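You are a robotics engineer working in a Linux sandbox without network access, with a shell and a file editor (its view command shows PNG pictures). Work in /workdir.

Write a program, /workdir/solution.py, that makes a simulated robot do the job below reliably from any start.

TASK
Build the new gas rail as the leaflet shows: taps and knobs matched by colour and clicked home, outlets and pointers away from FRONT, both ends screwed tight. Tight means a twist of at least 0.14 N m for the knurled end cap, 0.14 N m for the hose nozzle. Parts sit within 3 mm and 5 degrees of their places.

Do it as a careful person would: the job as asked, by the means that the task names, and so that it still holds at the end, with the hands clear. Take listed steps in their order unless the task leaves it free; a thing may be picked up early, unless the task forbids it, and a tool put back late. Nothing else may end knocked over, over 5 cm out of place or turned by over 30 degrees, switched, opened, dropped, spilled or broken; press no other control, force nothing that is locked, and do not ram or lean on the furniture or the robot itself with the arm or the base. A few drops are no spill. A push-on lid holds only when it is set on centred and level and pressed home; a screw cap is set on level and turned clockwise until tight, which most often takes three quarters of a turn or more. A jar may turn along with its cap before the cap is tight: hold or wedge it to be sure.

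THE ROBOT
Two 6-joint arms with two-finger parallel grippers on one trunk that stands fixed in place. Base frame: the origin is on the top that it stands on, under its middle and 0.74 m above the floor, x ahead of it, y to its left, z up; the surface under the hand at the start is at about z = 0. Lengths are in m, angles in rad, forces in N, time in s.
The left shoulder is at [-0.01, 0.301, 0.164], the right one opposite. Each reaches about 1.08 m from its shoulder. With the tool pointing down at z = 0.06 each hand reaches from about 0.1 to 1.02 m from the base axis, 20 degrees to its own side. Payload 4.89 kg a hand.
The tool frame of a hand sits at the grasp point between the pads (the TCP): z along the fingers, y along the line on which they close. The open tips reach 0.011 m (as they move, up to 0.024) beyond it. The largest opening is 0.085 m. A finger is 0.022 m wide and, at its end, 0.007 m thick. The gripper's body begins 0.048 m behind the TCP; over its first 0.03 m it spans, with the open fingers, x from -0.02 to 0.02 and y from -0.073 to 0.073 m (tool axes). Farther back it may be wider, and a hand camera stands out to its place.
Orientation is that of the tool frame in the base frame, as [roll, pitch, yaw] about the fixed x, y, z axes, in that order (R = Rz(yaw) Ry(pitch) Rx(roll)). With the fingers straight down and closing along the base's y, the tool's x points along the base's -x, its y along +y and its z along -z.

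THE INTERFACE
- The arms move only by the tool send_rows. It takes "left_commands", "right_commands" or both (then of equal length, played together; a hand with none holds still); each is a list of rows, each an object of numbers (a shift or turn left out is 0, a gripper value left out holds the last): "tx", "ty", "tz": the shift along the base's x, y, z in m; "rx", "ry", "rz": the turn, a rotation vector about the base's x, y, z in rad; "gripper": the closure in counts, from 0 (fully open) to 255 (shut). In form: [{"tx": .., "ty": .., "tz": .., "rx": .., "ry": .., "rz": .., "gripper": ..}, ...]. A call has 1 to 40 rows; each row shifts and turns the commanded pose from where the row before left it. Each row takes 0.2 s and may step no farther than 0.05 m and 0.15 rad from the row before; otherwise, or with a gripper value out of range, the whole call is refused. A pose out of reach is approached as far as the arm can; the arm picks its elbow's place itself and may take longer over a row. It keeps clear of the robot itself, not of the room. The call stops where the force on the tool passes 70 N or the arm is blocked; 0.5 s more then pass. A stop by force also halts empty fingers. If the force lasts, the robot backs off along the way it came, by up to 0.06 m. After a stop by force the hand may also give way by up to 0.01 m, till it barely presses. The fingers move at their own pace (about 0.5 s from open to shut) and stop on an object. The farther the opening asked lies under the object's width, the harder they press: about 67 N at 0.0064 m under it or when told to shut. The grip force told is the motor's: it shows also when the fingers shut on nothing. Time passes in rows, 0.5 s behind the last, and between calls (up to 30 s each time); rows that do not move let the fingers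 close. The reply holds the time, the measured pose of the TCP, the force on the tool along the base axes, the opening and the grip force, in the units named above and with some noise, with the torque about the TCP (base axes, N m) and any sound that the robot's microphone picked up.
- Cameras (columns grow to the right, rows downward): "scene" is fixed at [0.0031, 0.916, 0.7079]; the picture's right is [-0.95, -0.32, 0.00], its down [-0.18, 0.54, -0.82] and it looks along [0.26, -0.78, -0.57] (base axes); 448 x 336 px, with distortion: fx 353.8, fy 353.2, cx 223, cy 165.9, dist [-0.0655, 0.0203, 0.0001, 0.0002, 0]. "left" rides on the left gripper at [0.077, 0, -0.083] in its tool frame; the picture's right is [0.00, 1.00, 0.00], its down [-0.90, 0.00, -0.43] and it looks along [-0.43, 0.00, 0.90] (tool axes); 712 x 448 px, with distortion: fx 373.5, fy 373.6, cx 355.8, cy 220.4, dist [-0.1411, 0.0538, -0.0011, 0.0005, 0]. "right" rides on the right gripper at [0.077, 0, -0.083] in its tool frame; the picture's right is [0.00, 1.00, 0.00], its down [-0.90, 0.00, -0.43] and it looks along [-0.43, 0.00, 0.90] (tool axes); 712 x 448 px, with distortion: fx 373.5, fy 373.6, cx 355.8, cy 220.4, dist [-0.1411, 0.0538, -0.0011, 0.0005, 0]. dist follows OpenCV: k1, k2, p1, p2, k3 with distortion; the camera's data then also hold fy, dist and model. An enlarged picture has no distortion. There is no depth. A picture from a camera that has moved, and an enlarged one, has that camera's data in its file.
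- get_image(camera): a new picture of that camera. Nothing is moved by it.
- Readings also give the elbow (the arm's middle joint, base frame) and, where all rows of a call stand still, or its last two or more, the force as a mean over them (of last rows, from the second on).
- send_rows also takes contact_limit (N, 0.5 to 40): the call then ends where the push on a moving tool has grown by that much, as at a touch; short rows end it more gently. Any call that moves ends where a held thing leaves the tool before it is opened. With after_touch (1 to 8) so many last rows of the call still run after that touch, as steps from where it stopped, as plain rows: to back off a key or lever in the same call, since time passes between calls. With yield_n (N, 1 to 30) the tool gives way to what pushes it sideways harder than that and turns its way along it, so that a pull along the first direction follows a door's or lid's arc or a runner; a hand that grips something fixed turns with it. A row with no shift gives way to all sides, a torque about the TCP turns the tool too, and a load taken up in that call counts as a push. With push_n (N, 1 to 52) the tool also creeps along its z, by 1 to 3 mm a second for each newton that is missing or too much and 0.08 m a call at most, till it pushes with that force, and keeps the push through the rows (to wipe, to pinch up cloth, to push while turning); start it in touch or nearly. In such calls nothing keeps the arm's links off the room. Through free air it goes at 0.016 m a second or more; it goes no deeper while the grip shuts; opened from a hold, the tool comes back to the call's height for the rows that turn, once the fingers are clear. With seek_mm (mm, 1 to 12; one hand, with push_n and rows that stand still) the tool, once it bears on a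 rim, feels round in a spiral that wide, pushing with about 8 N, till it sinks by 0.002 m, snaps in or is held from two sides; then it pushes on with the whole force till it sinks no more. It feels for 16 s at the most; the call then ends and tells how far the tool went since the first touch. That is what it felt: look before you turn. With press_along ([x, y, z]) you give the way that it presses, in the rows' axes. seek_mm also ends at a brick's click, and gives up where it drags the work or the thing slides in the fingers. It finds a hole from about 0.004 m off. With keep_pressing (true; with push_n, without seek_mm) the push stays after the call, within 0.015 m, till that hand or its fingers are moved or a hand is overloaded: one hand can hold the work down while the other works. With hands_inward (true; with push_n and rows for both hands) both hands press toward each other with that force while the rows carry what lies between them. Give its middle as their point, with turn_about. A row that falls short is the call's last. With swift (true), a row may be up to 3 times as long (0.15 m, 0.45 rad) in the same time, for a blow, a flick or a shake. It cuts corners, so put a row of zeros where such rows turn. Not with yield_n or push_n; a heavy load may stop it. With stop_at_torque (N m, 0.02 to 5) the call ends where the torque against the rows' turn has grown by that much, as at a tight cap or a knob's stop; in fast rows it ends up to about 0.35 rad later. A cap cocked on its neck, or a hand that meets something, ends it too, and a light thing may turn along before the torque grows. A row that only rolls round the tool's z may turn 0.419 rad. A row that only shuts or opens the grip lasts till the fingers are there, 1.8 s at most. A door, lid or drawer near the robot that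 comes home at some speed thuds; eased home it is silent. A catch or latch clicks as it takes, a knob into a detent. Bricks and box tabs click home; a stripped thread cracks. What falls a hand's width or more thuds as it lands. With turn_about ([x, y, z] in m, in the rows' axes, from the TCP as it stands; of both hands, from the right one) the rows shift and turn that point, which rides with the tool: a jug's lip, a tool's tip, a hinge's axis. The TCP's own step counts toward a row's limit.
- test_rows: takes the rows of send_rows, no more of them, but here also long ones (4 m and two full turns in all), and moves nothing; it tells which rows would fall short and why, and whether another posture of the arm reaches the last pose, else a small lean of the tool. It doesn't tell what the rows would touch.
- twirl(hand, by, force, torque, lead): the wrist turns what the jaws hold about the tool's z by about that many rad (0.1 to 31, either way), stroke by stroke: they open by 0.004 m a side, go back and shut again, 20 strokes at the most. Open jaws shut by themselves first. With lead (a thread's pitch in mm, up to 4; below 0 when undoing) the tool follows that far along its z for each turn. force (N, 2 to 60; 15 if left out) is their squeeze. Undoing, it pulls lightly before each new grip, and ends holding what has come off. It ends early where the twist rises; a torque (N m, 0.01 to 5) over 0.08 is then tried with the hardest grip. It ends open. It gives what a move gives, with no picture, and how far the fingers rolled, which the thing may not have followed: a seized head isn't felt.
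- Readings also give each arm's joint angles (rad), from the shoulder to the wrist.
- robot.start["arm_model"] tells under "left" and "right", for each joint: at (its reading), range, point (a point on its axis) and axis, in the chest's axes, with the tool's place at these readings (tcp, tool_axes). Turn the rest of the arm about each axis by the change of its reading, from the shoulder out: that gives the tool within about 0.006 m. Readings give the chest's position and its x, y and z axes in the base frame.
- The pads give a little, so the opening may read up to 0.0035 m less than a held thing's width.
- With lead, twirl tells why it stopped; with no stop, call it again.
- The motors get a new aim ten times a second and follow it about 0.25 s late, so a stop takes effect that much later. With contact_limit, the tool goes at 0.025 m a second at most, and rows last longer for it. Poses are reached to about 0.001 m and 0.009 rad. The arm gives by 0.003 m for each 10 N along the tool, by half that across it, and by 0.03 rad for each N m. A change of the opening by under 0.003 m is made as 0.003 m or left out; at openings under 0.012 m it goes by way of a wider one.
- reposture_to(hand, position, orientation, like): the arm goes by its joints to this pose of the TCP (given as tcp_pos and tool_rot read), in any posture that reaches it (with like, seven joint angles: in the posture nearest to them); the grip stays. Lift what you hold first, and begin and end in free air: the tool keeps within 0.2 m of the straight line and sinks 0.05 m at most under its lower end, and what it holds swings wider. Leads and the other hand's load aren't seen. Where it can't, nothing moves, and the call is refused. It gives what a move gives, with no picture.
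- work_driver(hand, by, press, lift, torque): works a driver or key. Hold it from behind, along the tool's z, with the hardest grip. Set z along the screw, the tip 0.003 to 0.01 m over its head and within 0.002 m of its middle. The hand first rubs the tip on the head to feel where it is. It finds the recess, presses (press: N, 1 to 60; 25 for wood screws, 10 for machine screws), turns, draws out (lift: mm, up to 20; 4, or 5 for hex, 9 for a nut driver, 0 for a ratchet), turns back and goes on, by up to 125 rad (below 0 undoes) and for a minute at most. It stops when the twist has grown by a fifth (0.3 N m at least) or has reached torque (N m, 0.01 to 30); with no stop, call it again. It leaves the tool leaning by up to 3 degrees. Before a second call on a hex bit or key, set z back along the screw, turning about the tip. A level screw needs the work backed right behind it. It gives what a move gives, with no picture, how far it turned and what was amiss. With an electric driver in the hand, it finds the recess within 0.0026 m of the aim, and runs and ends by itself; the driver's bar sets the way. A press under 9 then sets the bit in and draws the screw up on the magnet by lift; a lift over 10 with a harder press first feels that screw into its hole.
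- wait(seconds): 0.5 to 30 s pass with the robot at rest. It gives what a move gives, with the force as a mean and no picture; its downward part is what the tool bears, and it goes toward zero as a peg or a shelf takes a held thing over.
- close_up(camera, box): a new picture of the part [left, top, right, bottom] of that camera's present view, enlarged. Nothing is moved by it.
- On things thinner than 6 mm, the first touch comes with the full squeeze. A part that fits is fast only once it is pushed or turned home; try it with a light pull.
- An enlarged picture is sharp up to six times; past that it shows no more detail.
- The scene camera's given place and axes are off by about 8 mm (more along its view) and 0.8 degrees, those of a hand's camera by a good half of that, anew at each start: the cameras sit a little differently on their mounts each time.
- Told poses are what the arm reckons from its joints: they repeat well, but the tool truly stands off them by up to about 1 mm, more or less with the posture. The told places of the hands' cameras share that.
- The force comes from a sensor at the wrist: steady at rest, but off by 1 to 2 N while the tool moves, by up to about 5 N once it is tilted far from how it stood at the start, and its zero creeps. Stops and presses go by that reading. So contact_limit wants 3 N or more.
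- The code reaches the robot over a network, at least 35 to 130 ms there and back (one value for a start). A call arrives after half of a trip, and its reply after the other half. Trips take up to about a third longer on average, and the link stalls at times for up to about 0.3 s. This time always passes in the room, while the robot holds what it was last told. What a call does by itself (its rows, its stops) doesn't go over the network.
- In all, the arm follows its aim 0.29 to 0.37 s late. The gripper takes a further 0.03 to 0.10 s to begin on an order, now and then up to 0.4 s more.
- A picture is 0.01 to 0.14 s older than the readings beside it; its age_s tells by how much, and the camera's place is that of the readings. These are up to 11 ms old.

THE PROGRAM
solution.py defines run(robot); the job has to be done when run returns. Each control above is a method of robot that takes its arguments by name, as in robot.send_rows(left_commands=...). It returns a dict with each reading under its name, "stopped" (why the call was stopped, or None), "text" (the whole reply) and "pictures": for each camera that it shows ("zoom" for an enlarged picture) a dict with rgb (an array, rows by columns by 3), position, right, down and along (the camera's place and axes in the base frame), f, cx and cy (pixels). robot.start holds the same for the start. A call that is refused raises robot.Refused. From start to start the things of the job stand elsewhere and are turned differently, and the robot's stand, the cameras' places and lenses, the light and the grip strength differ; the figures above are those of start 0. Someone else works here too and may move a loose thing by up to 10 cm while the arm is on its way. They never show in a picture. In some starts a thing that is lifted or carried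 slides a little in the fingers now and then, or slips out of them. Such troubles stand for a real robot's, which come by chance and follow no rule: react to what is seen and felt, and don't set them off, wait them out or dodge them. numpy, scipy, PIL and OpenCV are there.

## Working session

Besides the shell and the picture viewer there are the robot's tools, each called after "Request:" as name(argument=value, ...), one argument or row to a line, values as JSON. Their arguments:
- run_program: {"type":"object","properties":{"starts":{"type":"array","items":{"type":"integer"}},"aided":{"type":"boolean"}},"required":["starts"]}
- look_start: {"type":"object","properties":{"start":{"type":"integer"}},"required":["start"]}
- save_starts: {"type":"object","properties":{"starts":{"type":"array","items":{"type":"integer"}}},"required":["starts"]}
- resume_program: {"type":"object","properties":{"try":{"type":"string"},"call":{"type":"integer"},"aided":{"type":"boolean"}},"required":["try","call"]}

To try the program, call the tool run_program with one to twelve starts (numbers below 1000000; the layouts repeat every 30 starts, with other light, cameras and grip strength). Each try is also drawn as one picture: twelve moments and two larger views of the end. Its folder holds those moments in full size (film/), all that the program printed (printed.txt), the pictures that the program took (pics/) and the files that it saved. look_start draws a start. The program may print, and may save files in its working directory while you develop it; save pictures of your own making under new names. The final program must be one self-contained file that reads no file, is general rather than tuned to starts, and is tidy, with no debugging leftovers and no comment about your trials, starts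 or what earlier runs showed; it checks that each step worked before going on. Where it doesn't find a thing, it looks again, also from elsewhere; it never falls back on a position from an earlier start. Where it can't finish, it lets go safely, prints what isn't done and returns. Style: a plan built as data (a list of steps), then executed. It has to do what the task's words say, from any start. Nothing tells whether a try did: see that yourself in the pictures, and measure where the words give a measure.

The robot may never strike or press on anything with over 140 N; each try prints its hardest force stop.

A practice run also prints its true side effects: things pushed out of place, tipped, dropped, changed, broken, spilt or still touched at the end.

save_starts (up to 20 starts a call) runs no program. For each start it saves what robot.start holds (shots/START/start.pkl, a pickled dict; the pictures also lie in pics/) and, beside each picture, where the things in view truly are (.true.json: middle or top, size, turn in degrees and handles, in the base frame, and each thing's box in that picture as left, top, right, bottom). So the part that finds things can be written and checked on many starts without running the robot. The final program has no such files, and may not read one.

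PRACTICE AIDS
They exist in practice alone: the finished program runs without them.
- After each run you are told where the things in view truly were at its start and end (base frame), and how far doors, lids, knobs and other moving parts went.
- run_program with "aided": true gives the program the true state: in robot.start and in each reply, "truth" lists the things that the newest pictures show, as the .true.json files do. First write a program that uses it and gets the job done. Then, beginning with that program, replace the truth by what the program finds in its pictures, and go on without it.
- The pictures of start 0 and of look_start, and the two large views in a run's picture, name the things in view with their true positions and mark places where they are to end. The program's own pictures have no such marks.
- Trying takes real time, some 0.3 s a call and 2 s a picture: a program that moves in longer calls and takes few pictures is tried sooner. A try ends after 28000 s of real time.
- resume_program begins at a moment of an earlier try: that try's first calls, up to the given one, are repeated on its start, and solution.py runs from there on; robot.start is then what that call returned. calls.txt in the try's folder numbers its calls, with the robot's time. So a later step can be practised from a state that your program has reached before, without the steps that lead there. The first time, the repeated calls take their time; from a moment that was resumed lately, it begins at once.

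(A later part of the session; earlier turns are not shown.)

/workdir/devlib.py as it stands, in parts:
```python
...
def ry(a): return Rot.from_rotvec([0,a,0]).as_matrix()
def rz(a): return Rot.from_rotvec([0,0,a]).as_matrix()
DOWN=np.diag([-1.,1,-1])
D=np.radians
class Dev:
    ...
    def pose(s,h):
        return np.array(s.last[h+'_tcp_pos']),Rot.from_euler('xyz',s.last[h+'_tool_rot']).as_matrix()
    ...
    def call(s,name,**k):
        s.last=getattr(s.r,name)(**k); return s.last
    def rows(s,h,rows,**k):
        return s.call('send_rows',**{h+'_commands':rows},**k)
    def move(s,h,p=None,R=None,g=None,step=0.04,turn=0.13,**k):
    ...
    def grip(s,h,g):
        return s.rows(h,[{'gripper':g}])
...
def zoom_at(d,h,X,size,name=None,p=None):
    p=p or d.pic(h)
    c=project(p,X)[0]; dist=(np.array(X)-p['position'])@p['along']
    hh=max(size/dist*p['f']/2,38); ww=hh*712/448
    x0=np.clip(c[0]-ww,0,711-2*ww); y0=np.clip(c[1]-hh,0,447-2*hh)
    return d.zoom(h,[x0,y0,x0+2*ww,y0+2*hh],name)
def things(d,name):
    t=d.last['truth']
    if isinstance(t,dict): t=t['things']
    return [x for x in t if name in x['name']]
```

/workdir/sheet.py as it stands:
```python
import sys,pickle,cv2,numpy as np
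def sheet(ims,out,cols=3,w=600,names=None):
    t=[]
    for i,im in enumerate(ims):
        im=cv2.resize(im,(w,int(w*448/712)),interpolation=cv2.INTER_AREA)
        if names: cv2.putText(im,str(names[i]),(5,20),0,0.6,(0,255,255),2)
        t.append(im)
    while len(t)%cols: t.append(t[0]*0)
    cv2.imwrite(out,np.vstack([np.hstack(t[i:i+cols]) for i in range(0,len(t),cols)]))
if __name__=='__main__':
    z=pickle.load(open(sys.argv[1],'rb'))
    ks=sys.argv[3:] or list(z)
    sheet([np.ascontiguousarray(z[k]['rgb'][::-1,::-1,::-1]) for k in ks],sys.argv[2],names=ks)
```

View /workdir/v/a.png

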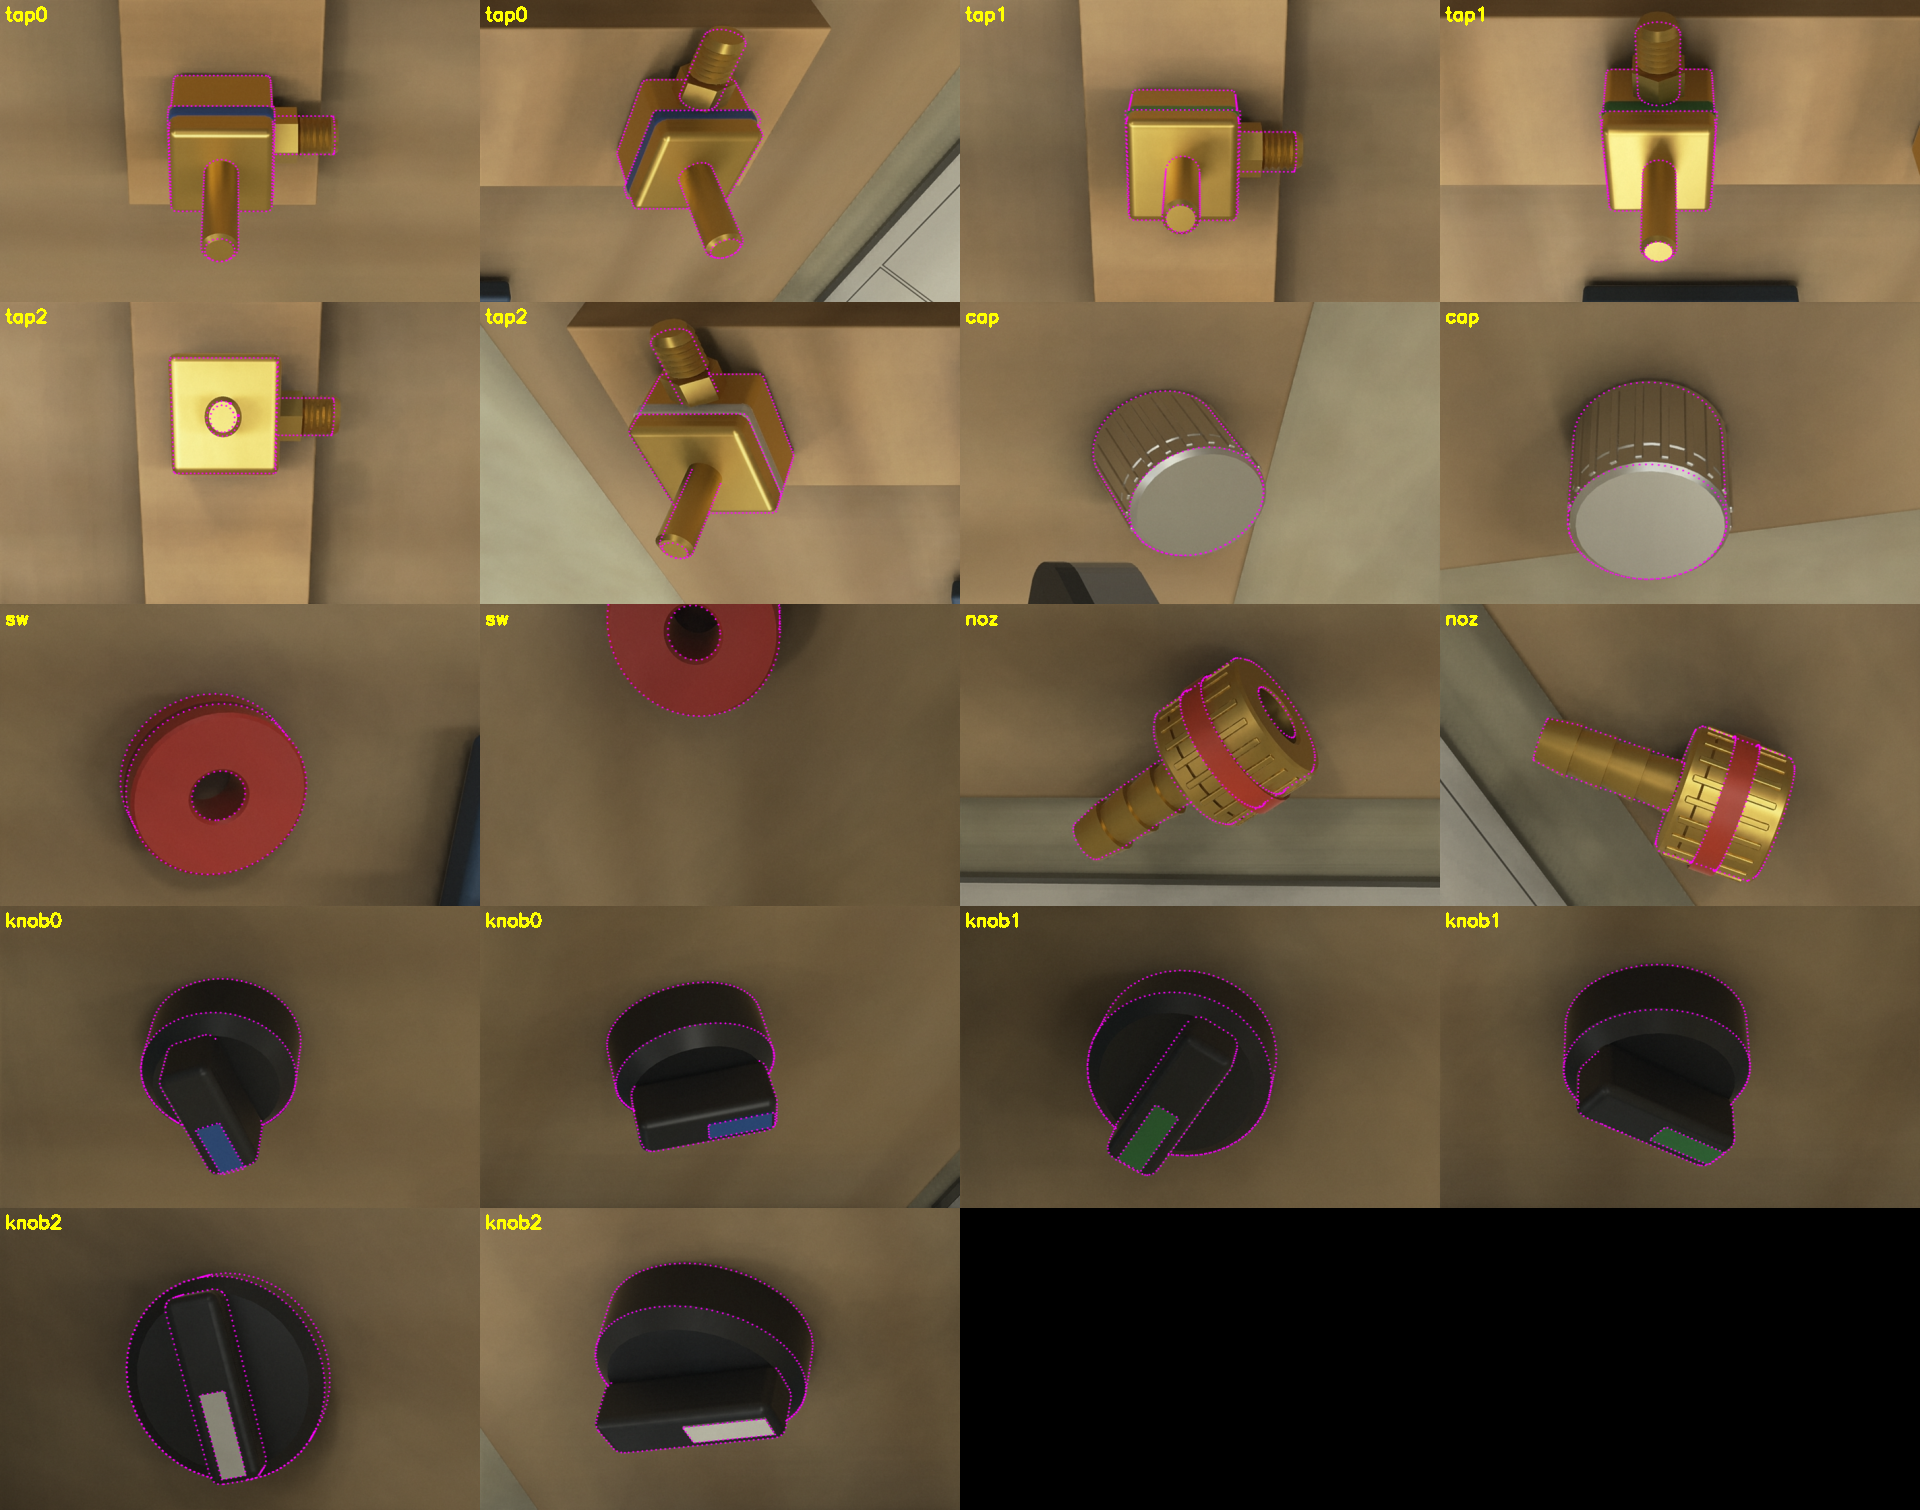

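```bash
cd /workdir && cat >> devlib.py <<'E'
def counts(w): return int(round(np.clip(255*(1-w/0.0852),0,255)))
def extra(d):
    std=('time','left_','right_','chest','left joints','right joints')
    print('   TEXT:',' | '.join(l for l in d.last['text'].split('\n') if not l.startswith(std))[:600], '| keys',[k for k in d.last if not k.startswith(std) and k not in('stopped','text','truth','pictures')])
def tr(d,name,cam='left'):
    r=d.r.get_image(camera=cam); t=r['truth']
    if isinstance(t,dict): t=t['things']
    print('   TRUTH',[(x['centre'],x['yaw'],x['tilt']) for x in t if name in x['name']])
E
cat > solution.py <<'E'
import sys; sys.path.insert(0,'/workdir')
from devlib import *
def run(robot):
    d=Dev(robot); h='left'
    def S(t):
        l=d.last; print(t,'t',l['time'],l[h+'_tcp_pos'],np.degrees(l[h+'_tool_rot']).round(1),'F',l[h+'_ft_force'],'T',l[h+'_ft_torque'],'w',l[h+'_gripper_width'],l[h+'_finger_force']); extra(d)
    d.move(h,[0.436,0.4545,0.16],DOWN,g=counts(0.05))
    d.move(h,[0.436,0.4545,0.039],DOWN); S('down')
    d.grip(h,255); S('grip')
    d.move(h,[0.436,0.4545,0.15],DOWN); S('up'); tr(d,'cap')
    d.move(h,[0.372,0.2205,0.15],DOWN)
    d.move(h,[0.372,0.2205,0.123],DOWN); S('over'); tr(d,'cap')
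    d.rows(h,[{'tz':-0.002}]*15,contact_limit=5); S('touch'); tr(d,'cap')
    d.rows(h,[{}]*5,push_n=8); S('push'); tr(d,'cap')
    for i in range(3):
        d.call('twirl',hand=h,by=12,force=20,torque=0.2,lead=1.5); S('twirl'); tr(d,'cap')
    d.grip(h,counts(0.05))
    p,R=d.pose(h); d.move(h,p+[0,0,0.07]); tr(d,'cap')
    d.move(h,[0.442,0.3305,0.17],rz(D(90))@DOWN)
    d.move(h,[0.442,0.3305,0.055],rz(D(90))@DOWN); d.grip(h,255); S('grip tap')
    d.move(h,[0.442,0.3305,0.08],step=0.01); S('lift'); tr(d,'small gas')
    d.move(h,[0.442,0.3305,0.16]); 
    d.move(h,[0.372,0.1555,0.16],DOWN); d.move(h,[0.372,0.1555,0.128],DOWN); S('over'); tr(d,'small gas')
    d.rows(h,[{'tz':-0.002}]*15,contact_limit=5); S('touch'); tr(d,'small gas')
    for f in (10,20,30,45):
        d.rows(h,[{}]*5,push_n=f); S('push'); tr(d,'small gas')
    d.grip(h,counts(0.05))
    p,R=d.pose(h); d.move(h,p+[0,0,0.07]); tr(d,'small gas')
E
```

```text
(no output)
```

Request:
run_program(
  starts=[0],
  aided=true,
)

```text
start 0: the program ran to its end; ended at 143 s after 43 calls; force stops 0; side effects: none; picture: runs/008_start0/film.png
truly, at the start (base frame, m): ignition switch middle [0.51, -0.181, 0.018], turned -104.0 degrees; ignition switch middle [0.341, -0.13, 0.018], turned 61.0 degrees; small gas tap middle [0.442, 0.338, 0.047], turned 0.0 degrees; small control knob middle [0.442, -0.24, 0.025], turned -70.0 degrees; medium gas tap middle [0.362, 0.338, 0.047], turned 0.0 degrees; medium control knob middle [0.362, -0.24, 0.025], turned -125.0 degrees; large gas tap middle [0.282, 0.338, 0.047], turned 0.0 degrees; large control knob middle [0.282, -0.24, 0.025], turned -80.0 degrees; knurled end cap middle [0.436, 0.454, 0.023], turned 124.0 degrees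; hose nozzle middle [0.512, 0.194, 0.026], turned -52.0 degrees; new gas manifold middle [0.372, 0.08, 0.051], turned -90.0 degrees; gas rail work board middle [0.372, 0.08, 0.014], turned -90.0 degrees; wok hob leaflet middle [0.641, -0.155, 0.133], turned -90.0 degrees; orange t-shirt middle [0.368, -0.428, 0.036], its own corners (two of the hem, then the upper outer ends) [[0.372, -0.507, 0.005], [0.364, -0.435, 0.005], [0.466, -0.379, 0.005], [0.291, -0.483, 0.005]], the middle of its top edge [0.391, -0.344, 0.009], 21% lying open; gas rail leaflet middle [0.651, 0.299, 0.133], turned -91.0 degrees; washing basket middle [0.377, -0.431, 0.04], turned 0.0 degrees
truly, at the end (base frame, m): ignition switch middle [0.51, -0.181, 0.018], turned -104.0 degrees; ignition switch middle [0.341, -0.13, 0.018], turned 61.0 degrees; ignition switch middle [0.073, -0.208, 0.006], turned -154.0 degrees; small gas tap middle [0.38, 0.155, 0.104], turned -90.0 degrees; small control knob middle [0.442, -0.24, 0.025], turned -70.0 degrees; medium gas tap middle [0.362, 0.338, 0.047], turned 0.0 degrees; medium control knob middle [0.362, -0.24, 0.025], turned -125.0 degrees; large gas tap middle [0.282, 0.338, 0.047], turned 0.0 degrees; large control knob middle [0.282, -0.24, 0.025], turned -80.0 degrees; knurled end cap middle [0.371, 0.22, 0.085], turned 127.0 degrees; hose nozzle middle [0.511, 0.193, 0.025], turned -142.0 degrees; new gas manifold middle [0.372, 0.08, 0.051], turned -90.0 degrees; gas rail work board middle [0.372, 0.08, 0.014], turned -90.0 degrees; gas rail leaflet middle [0.651, 0.299, 0.133], turned -91.0 degrees; wok hob leaflet middle [0.641, -0.155, 0.133], turned -90.0 degrees; orange t-shirt middle [0.368, -0.428, 0.036], its own corners (two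 of the hem, then the upper outer ends) [[0.372, -0.507, 0.005], [0.364, -0.435, 0.005], [0.466, -0.379, 0.005], [0.291, -0.483, 0.005]], the middle of its top edge [0.391, -0.344, 0.009], 21% lying open
2204, 0.104] [179.5  -0.7  32.2] F [0.1, 0.1, 0.3] T [-0.01, 0.01, 0.0] w 0.0384 0.2
   TEXT: fingers rolled: 12.008 | strokes: 5 | keys ['fingers rolled', 'strokes']
   TRUTH [([0.372, 0.22, 0.087], 155.0, 0)]
twirl t 101.4 [0.3717, 0.2203, 0.1028] [-179.9    1.3 -177.5] F [0.4, 0.1, 0.0] T [-0.01, 0.07, -0.02] w 0.0384 0.1
   TEXT: fingers rolled: 6.475 | strokes: 5 | stopped: the twist at the wrist rose to the torque asked for | keys ['fingers rolled', 'strokes']
   TRUTH [([0.372, 0.22, 0.085], 130.0, 0)]
twirl t 113.5 [0.3717, 0.2203, 0.1029] [-179.9    1.3 -179.5] F [0.1, 0.4, 0.3] T [-0.05, 0.01, -0.01] w 0.0384 0.0
   TEXT: fingers rolled: 0.0 | strokes: 2 | stopped: the twist at the wrist rose to the torque asked for | keys ['fingers rolled', 'strokes']
   TRUTH [([0.371, 0.22, 0.085], 127.0, 0)]
   TRUTH [([0.371, 0.22, 0.085], 127.0, 0)]
grip tap t 122.5 [0.4425, 0.33, 0.0556] [-179.8    0.1  -89.8] F [0.0, -0.1, 0.3] T [-0.01, 0.02, 0.0] w 0.0244 67.0
   TEXT:  | keys []
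lift t 123.9 [0.4421, 0.3309, 0.0794] [-179.8    0.1  -89.8] F [0.1, -0.4, -1.0] T [0.06, 0.04, -0.01] w 0.0244 66.4
   TEXT:  | keys []
   TRUTH [([0.441, 0.339, 0.071], 0.0, 0)]
over t 129.5 [0.3719, 0.156, 0.1278] [-179.9    0.  -179.9] F [0.3, 0.6, -0.6] T [-0.08, 0.06, -0.01] w 0.0244 66.4
   TEXT:  | keys []
   TRUTH [([0.38, 0.156, 0.119], -90.0, 0)]
touch t 132.2 [0.3718, 0.1555, 0.1127] [-179.9    0.1 -179.9] F [1.1, 0.1, 0.9] T [-0.03, 0.17, -0.02] w 0.0244 66.5
   TEXT: stopped in row 10 (left hand): the force on the tool changed by as much as was asked; the commanded pose now lies on the row's line, as far along as the tool got | keys ['stopped in row 10 (left hand)']
   TRUTH [([0.38, 0.156, 0.104], -90.0, 0)]
push t 134.0 [0.3718, 0.1554, 0.1126] [-179.9    0.1 -179.9] F [-1.1, 1.0, 9.0] T [0.0, 0.21, -0.01] w 0.0244 67.1
   TEXT:  | keys []
   TRUTH [([0.38, 0.156, 0.104], -90.0, 0)]
push t 135.8 [0.3718, 0.1554, 0.1125] [-179.8    0.2 -179.9] F [-3.0, -0.9, 19.0] T [0.01, 0.26, -0.02] w 0.0244 66.3
   TEXT:  | keys []
   TRUTH [([0.38, 0.156, 0.104], -90.0, 0)]
push t 137.6 [0.3719, 0.1554, 0.1124] [-179.8    0.2 -179.9] F [-5.8, 0.5, 30.0] T [-0.01, 0.35, -0.02] w 0.0244 66.6
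   TEXT:  | keys []
   TRUTH [([0.38, 0.155, 0.104], -90.0, 0)]
push t 139.4 [0.3719, 0.1553, 0.1123] [-179.8    0.2 -179.9] F [-8.7, 2.2, 43.1] T [-0.01, 0.48, -0.01] w 0.0244 66.7
   TEXT:  | keys []
   TRUTH [([0.38, 0.155, 0.103], -90.0, 0)]
   TRUTH [([0.38, 0.155, 0.104], -90.0, 0)]
```

```bash
cd /workdir && cat runs/008_start0/printed.txt | grep -v "TEXT:  | keys \[\]"
```

```text
down t 4.8 [0.4357, 0.4544, 0.0389] [-180.    0. -180.] F [1.2, 0.8, 1.0] T [-0.11, 0.18, 0.01] w 0.0504 0.0
grip t 5.9 [0.4358, 0.4545, 0.0389] [-180.     0.1 -180. ] F [1.0, 0.8, 1.4] T [-0.08, 0.14, 0.01] w 0.0256 67.0
up t 7.2 [0.4362, 0.4546, 0.1502] [-180.    -0.1  180. ] F [0.1, 0.1, -0.3] T [-0.02, 0.04, -0.01] w 0.0256 66.3
   TRUTH [([0.436, 0.454, 0.134], 124.0, 0)]
over t 10.4 [0.3725, 0.2207, 0.1221] [-179.9   -0.1  180. ] F [0.4, -0.2, 0.2] T [0.03, 0.06, 0.01] w 0.0256 66.5
   TRUTH [([0.372, 0.221, 0.106], 124.0, 0)]
touch t 13.0 [0.3722, 0.2202, 0.1065] [-180.    -0.1  180. ] F [0.7, 0.1, 0.9] T [0.01, 0.09, 0.02] w 0.0256 66.7
   TEXT: stopped in row 10 (left hand): the force on the tool changed by as much as was asked; the commanded pose now lies on the row's line, as far along as the tool got | keys ['stopped in row 10 (left hand)']
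   TRUTH [([0.372, 0.22, 0.09], 123.0, 0)]
push t 14.8 [0.3722, 0.2202, 0.1065] [-180.    -0.1  180. ] F [-4.9, -0.5, 9.8] T [0.03, 0.14, 0.03] w 0.0256 66.4
   TRUTH [([0.372, 0.22, 0.09], 123.0, 0)]
twirl t 56.2 [0.3722, 0.2204, 0.104] [179.5  -0.7  32.2] F [0.1, 0.1, 0.3] T [-0.01, 0.01, 0.0] w 0.0384 0.2
   TEXT: fingers rolled: 12.008 | strokes: 5 | keys ['fingers rolled', 'strokes']
   TRUTH [([0.372, 0.22, 0.087], 155.0, 0)]
twirl t 101.4 [0.3717, 0.2203, 0.1028] [-179.9    1.3 -177.5] F [0.4, 0.1, 0.0] T [-0.01, 0.07, -0.02] w 0.0384 0.1
   TEXT: fingers rolled: 6.475 | strokes: 5 | stopped: the twist at the wrist rose to the torque asked for | keys ['fingers rolled', 'strokes']
   TRUTH [([0.372, 0.22, 0.085], 130.0, 0)]
twirl t 113.5 [0.3717, 0.2203, 0.1029] [-179.9    1.3 -179.5] F [0.1, 0.4, 0.3] T [-0.05, 0.01, -0.01] w 0.0384 0.0
   TEXT: fingers rolled: 0.0 | strokes: 2 | stopped: the twist at the wrist rose to the torque asked for | keys ['fingers rolled', 'strokes']
   TRUTH [([0.371, 0.22, 0.085], 127.0, 0)]
   TRUTH [([0.371, 0.22, 0.085], 127.0, 0)]
grip tap t 122.5 [0.4425, 0.33, 0.0556] [-179.8    0.1  -89.8] F [0.0, -0.1, 0.3] T [-0.01, 0.02, 0.0] w 0.0244 67.0
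lift t 123.9 [0.4421, 0.3309, 0.0794] [-179.8    0.1  -89.8] F [0.1, -0.4, -1.0] T [0.06, 0.04, -0.01] w 0.0244 66.4
   TRUTH [([0.441, 0.339, 0.071], 0.0, 0)]
over t 129.5 [0.3719, 0.156, 0.1278] [-179.9    0.  -179.9] F [0.3, 0.6, -0.6] T [-0.08, 0.06, -0.01] w 0.0244 66.4
   TRUTH [([0.38, 0.156, 0.119], -90.0, 0)]
touch t 132.2 [0.3718, 0.1555, 0.1127] [-179.9    0.1 -179.9] F [1.1, 0.1, 0.9] T [-0.03, 0.17, -0.02] w 0.0244 66.5
   TEXT: stopped in row 10 (left hand): the force on the tool changed by as much as was asked; the commanded pose now lies on the row's line, as far along as the tool got | keys ['stopped in row 10 (left hand)']
   TRUTH [([0.38, 0.156, 0.104], -90.0, 0)]
push t 134.0 [0.3718, 0.1554, 0.1126] [-179.9    0.1 -179.9] F [-1.1, 1.0, 9.0] T [0.0, 0.21, -0.01] w 0.0244 67.1
   TRUTH [([0.38, 0.156, 0.104], -90.0, 0)]
push t 135.8 [0.3718, 0.1554, 0.1125] [-179.8    0.2 -179.9] F [-3.0, -0.9, 19.0] T [0.01, 0.26, -0.02] w 0.0244 66.3
   TRUTH [([0.38, 0.156, 0.104], -90.0, 0)]
push t 137.6 [0.3719, 0.1554, 0.1124] [-179.8    0.2 -179.9] F [-5.8, 0.5, 30.0] T [-0.01, 0.35, -0.02] w 0.0244 66.6
   TRUTH [([0.38, 0.155, 0.104], -90.0, 0)]
push t 139.4 [0.3719, 0.1553, 0.1123] [-179.8    0.2 -179.9] F [-8.7, 2.2, 43.1] T [-0.01, 0.48, -0.01] w 0.0244 66.7
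   TRUTH [([0.38, 0.155, 0.103], -90.0, 0)]
   TRUTH [([0.38, 0.155, 0.104], -90.0, 0)]
```

```bash
cd /workdir && cat >> devlib.py <<'E'
STD=set(['time','chest position','chest axes','stopped','text','truth','pictures']+[h+k for h in('left','right') for k in ['_tcp_pos','_tool_rot','_ft_force','_ft_torque','_gripper_width','_finger_force','_joint angles','_elbow'," joints allow a turn about the tool's z of"]])
def S(d,h,t):
    l=d.last; ex=[x for x in l['text'].split('\n') if x.split(':')[0] not in STD]
    print(t,l[h+'_tcp_pos'],'F',l[h+'_ft_force'],'T',l[h+'_ft_torque'],'w',l[h+'_gripper_width'],l[h+'_finger_force'],' | '.join(ex)[:300])
E
cat > solution.py <<'E'
import sys; sys.path.insert(0,'/workdir')
from devlib import *
def run(robot):
    d=Dev(robot); h='left'; out={}
    def seat(name,forces):
        d.rows(h,[{'tz':-0.002}]*20,contact_limit=4); S(d,h,'touch')
        for f in forces:
            z0=d.pose(h)[0]
            d.rows(h,[{}]*5,push_n=f); S(d,h,f'push{f}')
            d.call('wait',seconds=0.5); S(d,h,'  wait')
            for i in range(3):
                d.rows(h,[{'tz':0.0007},{},{},{}]); S(d,h,'  pull')
                if d.last[h+'_ft_force'][2]<-3.5: break
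            d.rows(h,[{'tz':-0.001}]*10,contact_limit=4)
        tr(d,name,h)
        d.grip(h,counts(0.05))
        p,R=d.pose(h); d.move(h,p+[0,0,0.07]); tr(d,name,h)
    d.move(h,[0.442,0.3305,0.17],rz(D(90))@DOWN,g=counts(0.05))
    d.move(h,[0.442,0.3305,0.055],rz(D(90))@DOWN); d.grip(h,255)
    d.move(h,[0.442,0.3305,0.08],step=0.01)
    d.move(h,[0.442,0.3305,0.16]); 
    d.move(h,[0.372,0.1555,0.16],DOWN); d.move(h,[0.372,0.1555,0.128],DOWN)
    seat('small gas',[5,12,25,45])
    d.move(h,[0.33,0.155,0.13],ry(D(-40))@DOWN,g=0); d.call('wait',seconds=0.5); out['tap']=zoom_at(d,h,[0.372,0.155,0.1],0.07)
    d.move(h,[0.3,0.3,0.25],DOWN); d.move(h,[0.4,0.5,0.3],DOWN)
    h='right'
    d.move(h,[0.341,-0.13,0.2],DOWN,g=counts(0.05));  d.move(h,[0.341,-0.13,0.038],DOWN); d.grip(h,255); S(d,h,'grip sw')
    d.move(h,[0.341,-0.13,0.2]); d.move(h,[0.372,0.155,0.2]); d.move(h,[0.372,0.155,0.166]); tr(d,'switch',h)
    seat('switch',[5,20])
    d.move(h,[0.442,-0.24,0.22],rz(D(20))@DOWN,g=counts(0.03)); d.move(h,[0.442,-0.24,0.053]); d.grip(h,255); S(d,h,'grip knob')
    d.move(h,[0.442,-0.24,0.22]); d.move(h,[0.372,0.155,0.22],DOWN); d.move(h,[0.372,0.155,0.18],DOWN);  tr(d,'small con',h)
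    seat('small con',[5,12,25,45])
    d.move(h,[0.31,0.155,0.2],DOWN,g=0)
    d.move(h,[0.31,0.155,0.15],ry(D(-40))@DOWN,g=0); d.call('wait',seconds=0.5); out['all']=zoom_at(d,h,[0.372,0.155,0.11],0.08)
    pickle.dump(out,open('z.pkl','wb'))
E
```

```text
(no output)
```

Request:
run_program(
  starts=[0],
  aided=true,
)

```text
start 0: the program ran to its end; ended at 152 s after 107 calls; force stops 0; side effects: none; picture: runs/009_start0/film.png
truly, at the start (base frame, m): ignition switch middle [0.51, -0.181, 0.018], turned -104.0 degrees; ignition switch middle [0.341, -0.13, 0.018], turned 61.0 degrees; small gas tap middle [0.442, 0.338, 0.047], turned 0.0 degrees; small control knob middle [0.442, -0.24, 0.025], turned -70.0 degrees; medium gas tap middle [0.362, 0.338, 0.047], turned 0.0 degrees; medium control knob middle [0.362, -0.24, 0.025], turned -125.0 degrees; large gas tap middle [0.282, 0.338, 0.047], turned 0.0 degrees; large control knob middle [0.282, -0.24, 0.025], turned -80.0 degrees; knurled end cap middle [0.436, 0.454, 0.023], turned 124.0 degrees; hose nozzle middle [0.512, 0.194, 0.026], turned -52.0 degrees; new gas manifold middle [0.372, 0.08, 0.051], turned -90.0 degrees; gas rail work board middle [0.372, 0.08, 0.014], turned -90.0 degrees; wok hob leaflet middle [0.641, -0.155, 0.133], turned -90.0 degrees; orange t-shirt middle [0.368, -0.428, 0.036], its own corners (two of the hem, then the upper outer ends) [[0.372, -0.507, 0.005], [0.364, -0.435, 0.005], [0.466, -0.379, 0.005], [0.291, -0.483, 0.005]], the middle of its top edge [0.391, -0.344, 0.009], 21% lying open; gas rail leaflet middle [0.651, 0.299, 0.133], turned -91.0 degrees; washing basket middle [0.377, -0.431, 0.04], turned 0.0 degrees
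truly, at the end (base frame, m): ignition switch middle [0.51, -0.181, 0.018], turned -104.0 degrees; ignition switch middle [0.373, 0.155, 0.114], turned 61.0 degrees; small gas tap middle [0.381, 0.155, 0.103], turned -90.0 degrees; small control knob middle [0.373, 0.155, 0.135], turned -90.0 degrees; medium gas tap middle [0.362, 0.338, 0.047], turned 0.0 degrees; large gas tap middle [0.282, 0.338, 0.047], turned 0.0 degrees; knurled end cap middle [0.436, 0.454, 0.023], turned 124.0 degrees; hose nozzle middle [0.511, 0.193, 0.025], turned -142.0 degrees; new gas manifold middle [0.372, 0.08, 0.051], turned -90.0 degrees; gas rail work board middle [0.372, 0.08, 0.014], turned -90.0 degrees; checked tea towel middle [0.405, 0.62, 0.021], its own corners [[0.261, 0.62, 0.001], [0.417, 0.556, 0.001], [0.503, 0.685, 0.001], [0.367, 0.663, 0.004]], 22% lying open; gas rail leaflet middle [0.651, 0.299, 0.133], turned -91.0 degrees
n force: [0.32, 0.24, 0.53] | right_mean force: [-0.7, -0.17, 10.06]
  wait [0.373, 0.1552, 0.1644] F [-0.8, -0.7, 10.9] T [0.02, -0.03, 0.0] w 0.0108 66.6 left_mean force: [0.34, 0.19, 0.57] | right_mean force: [-0.95, -0.66, 10.88]
  pull [0.3728, 0.1546, 0.1645] F [-0.3, 0.4, 8.5] T [0.03, -0.06, 0.0] w 0.0108 67.4 left_mean force: [0.34, 0.21, 0.57] | right_mean force: [-0.16, 0.5, 8.46]
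  pull [0.3728, 0.1546, 0.1645] F [-0.1, 0.4, 8.6] T [0.01, 0.0, 0.0] w 0.0108 66.6 left_mean force: [0.34, 0.18, 0.53] | right_mean force: [-0.26, 0.35, 8.6]
  pull [0.373, 0.1548, 0.1645] F [-0.4, 0.1, 6.6] T [-0.02, -0.03, 0.0] w 0.0108 66.8 left_mean force: [0.35, 0.23, 0.52] | right_mean force: [-0.52, -0.14, 6.79]
push25 [0.3726, 0.1553, 0.163] F [-1.7, -0.4, 23.3] T [-0.12, 0.12, -0.01] w 0.0108 66.4 left_mean force: [0.34, 0.25, 0.54] | right_mean force: [-1.61, -0.58, 18.53] | heard: snap
  wait [0.3726, 0.1553, 0.163] F [-1.8, -0.5, 23.3] T [-0.11, 0.09, -0.02] w 0.0108 66.5 left_mean force: [0.35, 0.23, 0.54] | right_mean force: [-1.82, -0.48, 23.34]
  pull [0.3728, 0.1554, 0.163] F [-2.0, -0.9, 23.5] T [0.04, 0.08, -0.02] w 0.0108 67.1 left_mean force: [0.36, 0.23, 0.55] | right_mean force: [-2.39, -1.1, 23.06]
  pull [0.3727, 0.1554, 0.163] F [-1.6, -0.8, 21.5] T [0.08, 0.04, -0.01] w 0.0108 66.5 left_mean force: [0.37, 0.22, 0.52] | right_mean force: [-1.51, -0.75, 21.75]
  pull [0.3727, 0.1554, 0.163] F [-1.3, -0.7, 21.5] T [0.07, 0.08, -0.02] w 0.0108 66.7 left_mean force: [0.33, 0.28, 0.52] | right_mean force: [-1.46, -0.76, 21.63]
push45 [0.3727, 0.1558, 0.1628] F [-4.8, -3.6, 44.4] T [-0.23, 0.28, -0.03] w 0.0108 66.4 left_mean force: [0.33, 0.27, 0.54] | right_mean force: [-3.61, -2.67, 31.0]
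  wait [0.3723, 0.1551, 0.1619] F [-7.2, -6.5, 44.0] T [-0.1, 0.24, -0.03] w 0.0108 66.6 left_mean force: [0.37, 0.28, 0.52] | right_mean force: [-5.57, -4.76, 44.21] | heard: snap
  pull [0.3723, 0.1551, 0.1619] F [-4.1, -4.9, 41.2] T [-0.01, 0.2, -0.02] w 0.0108 67.3 left_mean force: [0.43, 0.22, 0.36] | right_mean force: [-4.5, -4.88, 40.38]
  pull [0.3724, 0.1551, 0.1619] F [-6.6, -6.2, 39.8] T [0.04, 0.16, -0.04] w 0.0108 66.3 left_mean force: [0.43, 0.25, 0.35] | right_mean force: [-6.67, -6.06, 39.77]
  pull [0.3724, 0.1552, 0.1619] F [-6.6, -5.9, 39.8] T [0.02, 0.16, -0.02] w 0.0108 66.5 left_mean force: [0.49, 0.26, 0.33] | right_mean force: [-6.52, -5.97, 39.78]
   TRUTH [([0.373, 0.155, 0.135], -90.0, 0)]
   TRUTH [([0.373, 0.155, 0.135], -90.0, 0)]
```

```bash
cd /workdir && head -42 runs/009_start0/printed.txt | cut -c1-220; python3 sheet.py runs/009_start0/z.pkl v/a.png
```

```text
touch [0.3727, 0.1553, 0.1122] F [1.3, 0.0, 1.3] T [0.0, 0.14, 0.0] w 0.0244 66.7 stopped in row 10 (left hand): the force on the tool changed by as much as was asked; the commanded pose now lies on the row's line, as fa
push5 [0.3729, 0.1553, 0.1122] F [0.8, 0.3, 3.4] T [-0.01, 0.17, 0.0] w 0.0244 66.9 left_mean force: [0.59, 0.32, 3.44] | right_mean force: [0.31, 0.19, -0.02]
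  wait [0.3729, 0.1553, 0.1122] F [0.7, 0.3, 3.4] T [-0.03, 0.17, 0.0] w 0.0244 67.5 left_mean force: [0.63, 0.28, 3.62] | right_mean force: [0.28, 0.2, 0.0]
  pull [0.3729, 0.1553, 0.1123] F [0.8, 0.1, 0.9] T [-0.01, 0.11, 0.01] w 0.0244 66.7 left_mean force: [1.06, 0.16, 1.0] | right_mean force: [0.26, 0.19, 0.02]
  pull [0.3729, 0.1553, 0.1123] F [0.9, 0.4, 0.7] T [-0.05, 0.14, 0.0] w 0.0244 66.3 left_mean force: [1.03, 0.21, 0.91] | right_mean force: [0.23, 0.21, -0.01]
  pull [0.3729, 0.1555, 0.1131] F [0.9, 0.2, 0.0] T [-0.03, 0.14, 0.0] w 0.0244 66.5 left_mean force: [1.06, 0.15, 0.07] | right_mean force: [0.27, 0.2, -0.02]
push12 [0.3731, 0.1551, 0.1123] F [-2.6, 1.0, 11.3] T [0.01, 0.11, 0.0] w 0.0244 66.9 left_mean force: [-2.07, 0.78, 10.0] | right_mean force: [0.24, 0.17, -0.01]
  wait [0.3731, 0.1551, 0.1123] F [-2.5, 0.8, 11.5] T [0.02, 0.13, 0.01] w 0.0244 66.3 left_mean force: [-2.37, 0.82, 11.49] | right_mean force: [0.26, 0.15, -0.01]
  pull [0.3731, 0.1551, 0.1123] F [-1.7, 1.0, 9.7] T [0.01, 0.12, 0.0] w 0.0244 66.8 left_mean force: [-1.81, 0.92, 9.21] | right_mean force: [0.29, 0.14, 0.0]
  pull [0.3731, 0.1551, 0.1123] F [-1.0, 0.7, 6.8] T [0.03, 0.11, -0.01] w 0.0244 66.5 left_mean force: [-1.17, 0.72, 6.84] | right_mean force: [0.3, 0.12, -0.01]
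  pull [0.3731, 0.1551, 0.1123] F [-1.1, 0.7, 6.7] T [0.01, 0.09, 0.0] w 0.0244 66.4 left_mean force: [-1.11, 0.67, 6.82] | right_mean force: [0.29, 0.11, 0.0]
push25 [0.3731, 0.155, 0.1122] F [-5.3, 2.6, 22.6] T [0.05, 0.2, -0.01] w 0.0244 66.9 left_mean force: [-4.39, 2.1, 19.71] | right_mean force: [0.28, 0.14, 0.0]
  wait [0.3731, 0.155, 0.1122] F [-5.2, 2.6, 22.7] T [0.06, 0.22, -0.01] w 0.0244 66.5 left_mean force: [-5.16, 2.49, 22.82] | right_mean force: [0.29, 0.15, 0.0]
  pull [0.3731, 0.1551, 0.1122] F [-4.3, -0.6, 22.3] T [-0.01, 0.17, -0.01] w 0.0244 67.1 left_mean force: [-4.31, -0.23, 22.21] | right_mean force: [0.28, 0.17, -0.02]
  pull [0.3732, 0.155, 0.1122] F [-4.5, 2.1, 20.8] T [0.05, 0.18, 0.0] w 0.0244 66.2 left_mean force: [-4.54, 2.08, 20.64] | right_mean force: [0.27, 0.17, -0.01]
  pull [0.3732, 0.1551, 0.1122] F [-2.8, -1.0, 17.4] T [-0.01, 0.17, 0.0] w 0.0244 66.0 left_mean force: [-3.18, -0.38, 17.88] | right_mean force: [0.28, 0.2, -0.02]
push45 [0.3732, 0.1551, 0.112] F [-9.5, 1.9, 43.8] T [0.06, 0.33, -0.01] w 0.0244 67.4 left_mean force: [-7.36, 2.08, 33.08] | right_mean force: [0.23, 0.22, 0.0]
  wait [0.3732, 0.1551, 0.112] F [-9.4, 1.9, 43.5] T [0.06, 0.34, -0.02] w 0.0244 66.8 left_mean force: [-9.47, 1.95, 43.8] | right_mean force: [0.23, 0.21, 0.02]
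  pull [0.3732, 0.1551, 0.112] F [-6.1, 2.6, 39.9] T [0.04, 0.23, 0.0] w 0.0244 66.3 left_mean force: [-6.09, 2.81, 39.38] | right_mean force: [0.24, 0.11, 0.08]
  pull [0.3732, 0.155, 0.112] F [-6.0, 2.7, 40.3] T [0.03, 0.27, -0.01] w 0.0244 66.9 left_mean force: [-5.96, 2.72, 40.16] | right_mean force: [0.25, 0.11, 0.05]
  pull [0.3733, 0.155, 0.112] F [-8.8, 4.5, 38.6] T [0.05, 0.35, -0.01] w 0.0244 66.6 left_mean force: [-8.82, 4.61, 38.58] | right_mean force: [0.22, 0.13, 0.07]
   TRUTH [([0.381, 0.155, 0.104], -90.0, 0)]
   TRUTH [([0.381, 0.155, 0.104], -90.0, 0)]
grip sw [0.341, -0.1299, 0.0384] F [-0.5, -0.5, 0.5] T [0.07, -0.08, 0.02] w 0.0296 66.5 left_mean force: [0.42, 0.22, 0.53] | right_mean force: [-0.39, -0.51, 0.49]
   TRUTH [([0.51, -0.181, 0.018], -104.0, 0), ([0.372, 0.154, 0.146], 61.0, 0)]
touch [0.3718, 0.1544, 0.1356] F [-0.1, 0.0, 0.9] T [0.04, -0.02, 0.01] w 0.0296 66.4 stopped in row 18 (right hand): the force on the tool changed by as much as was asked; the commanded pose now lies on the row's line, 
push5 [0.3718, 0.1545, 0.1356] F [-0.6, -1.0, 5.3] T [0.06, 0.02, 0.01] w 0.0296 66.2 left_mean force: [0.38, 0.27, 0.45] | right_mean force: [-0.6, -0.77, 4.52]
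  wait [0.3718, 0.1545, 0.1356] F [-0.7, -0.6, 5.4] T [0.0, 0.01, 0.0] w 0.0296 67.0 left_mean force: [0.39, 0.28, 0.46] | right_mean force: [-0.7, -0.83, 5.25]
  pull [0.3718, 0.1545, 0.1356] F [-0.4, -0.7, 3.6] T [0.05, 0.0, 0.0] w 0.0296 66.7 left_mean force: [0.39, 0.28, 0.43] | right_mean force: [-0.44, -0.57, 3.32]
  pull [0.3718, 0.1545, 0.1356] F [-0.3, -0.3, 1.1] T [0.06, -0.04, 0.01] w 0.0296 66.6 left_mean force: [0.4, 0.25, 0.43] | right_mean force: [-0.12, -0.24, 1.12]
  pull [0.3718, 0.1545, 0.1356] F [-0.4, -0.3, 0.6] T [0.06, -0.05, 0.0] w 0.0296 66.5 left_mean force: [0.35, 0.26, 0.45] | right_mean force: [-0.18, -0.36, 0.83]
push20 [0.3718, 0.1548, 0.1355] F [-3.3, -4.4, 20.5] T [-0.11, 0.11, 0.01] w 0.0296 66.7 left_mean force: [0.35, 0.25, 0.44] | right_mean force: [-2.75, -3.35, 16.64]
  wait [0.3719, 0.1548, 0.1355] F [-3.2, -4.3, 20.6] T [-0.1, 0.11, 0.0] w 0.0296 66.2 left_mean force: [0.31, 0.23, 0.42] | right_mean force: [-3.3, -4.19, 20.6]
  pull [0.3719, 0.1548, 0.1355] F [-3.0, -3.8, 18.2] T [-0.1, 0.07, 0.0] w 0.0296 66.8 left_mean force: [0.29, 0.25, 0.42] | right_mean force: [-2.91, -3.76, 17.83]
  pull [0.3719, 0.1548, 0.1355] F [-3.1, -4.0, 18.3] T [-0.06, 0.05, 0.0] w 0.0296 66.4 left_mean force: [0.29, 0.28, 0.42] | right_mean force: [-2.93, -3.74, 18.23]
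  pull [0.372, 0.1549, 0.1355] F [-2.7, -3.5, 16.3] T [-0.08, 0.04, 0.01] w 0.0296 67.1 left_mean force: [0.29, 0.26, 0.43] | right_mean force: [-2.68, -3.47, 16.29]
   TRUTH [([0.51, -0.181, 0.018], -104.0, 0), ([0.372, 0.155, 0.115], 61.0, 0)]
   TRUTH [([0.51, -0.181, 0.018], -104.0, 0), ([0.372, 0.155, 0.115], 61.0, 0)]
grip knob [0.4424, -0.2405, 0.0527] F [-0.3, -0.1, 0.9] T [0.0, -0.05, 0.0] w 0.0108 66.4 left_mean force: [0.33, 0.29, 0.48] | right_mean force: [-0.44, -0.09, 0.74]
   TRUTH [([0.373, 0.155, 0.152], -90.0, 0)]
touch [0.3727, 0.1548, 0.1647] F [-0.2, -0.1, 1.0] T [0.05, -0.05, 0.0] w 0.0108 66.7 stopped in row 11 (right hand): the force on the tool changed by as much as was asked; the commanded pose now lies on the row's line, 
push5 [0.3729, 0.155, 0.1646] F [-0.2, -0.7, 4.4] T [0.08, -0.02, 0.0] w 0.0108 67.1 left_mean force: [0.3, 0.31, 0.53] | right_mean force: [-0.24, -0.47, 3.83]
```

View /workdir/v/a.png

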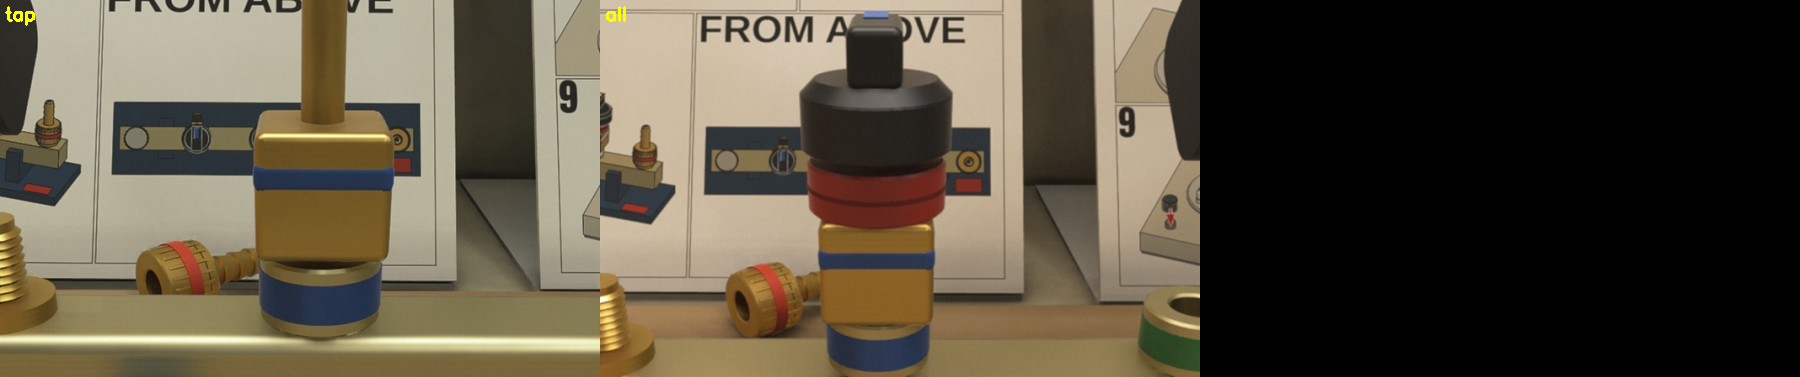

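```bash
cd /workdir && cat > solution.py <<'E'
import sys; sys.path.insert(0,'/workdir')
from devlib import *
def run(robot):
    d=Dev(robot); h='left'
    M=np.array(things(d,'manifold')[0]['centre']); M[2]=0
    for i,(x,y) in enumerate([(0.07,0.075),(-0.01,0),(-0.09,-0.075)]):
        a=M+[x,0.25,0]; b=M+[0,y,0]
        d.move(h,a+[0,0,0.2],rz(D(90))@DOWN,g=counts(0.05))
        d.move(h,a+[0,0,0.056],rz(D(90))@DOWN); d.grip(h,255)
        d.move(h,a+[0,0,0.08],step=0.01); d.move(h,a+[0,0,0.18]); d.move(h,b+[0,0,0.18],DOWN); d.move(h,b+[0,0,0.128],DOWN)
        d.rows(h,[{}]*3); F0=np.array(d.last[h+'_mean force'])
        d.rows(h,[{'tz':-0.002}]*20,contact_limit=4); log=[]
        for k in range(16):
            F=np.array(d.last[h+'_ft_force'])-F0
            lat=F[:2]*0.00015*(i!=1)
            d.rows(h,[{'tz':-0.0015,'tx':float(lat[0]),'ty':float(lat[1])},{},{}])
            F=np.array(d.last[h+'_mean force'])-F0
            log.append(f"{d.pose(h)[0][2]*1000:.1f}:{F[2]:.0f}({F[0]:.0f},{F[1]:.0f}){d.last.get('heard','')}")
            if 'heard' in d.last or F[2]>60: break
        print(i,' '.join(log[-6:]))
        p,R=d.pose(h); d.rows(h,[{'tz':float(F[2]*0.0003/3)}]*3); S(d,h,'relax') if i==0 else 0
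        d.grip(h,counts(0.05)); d.move(h,p+[0,0,0.08])
E
```

```text
(no output)
```

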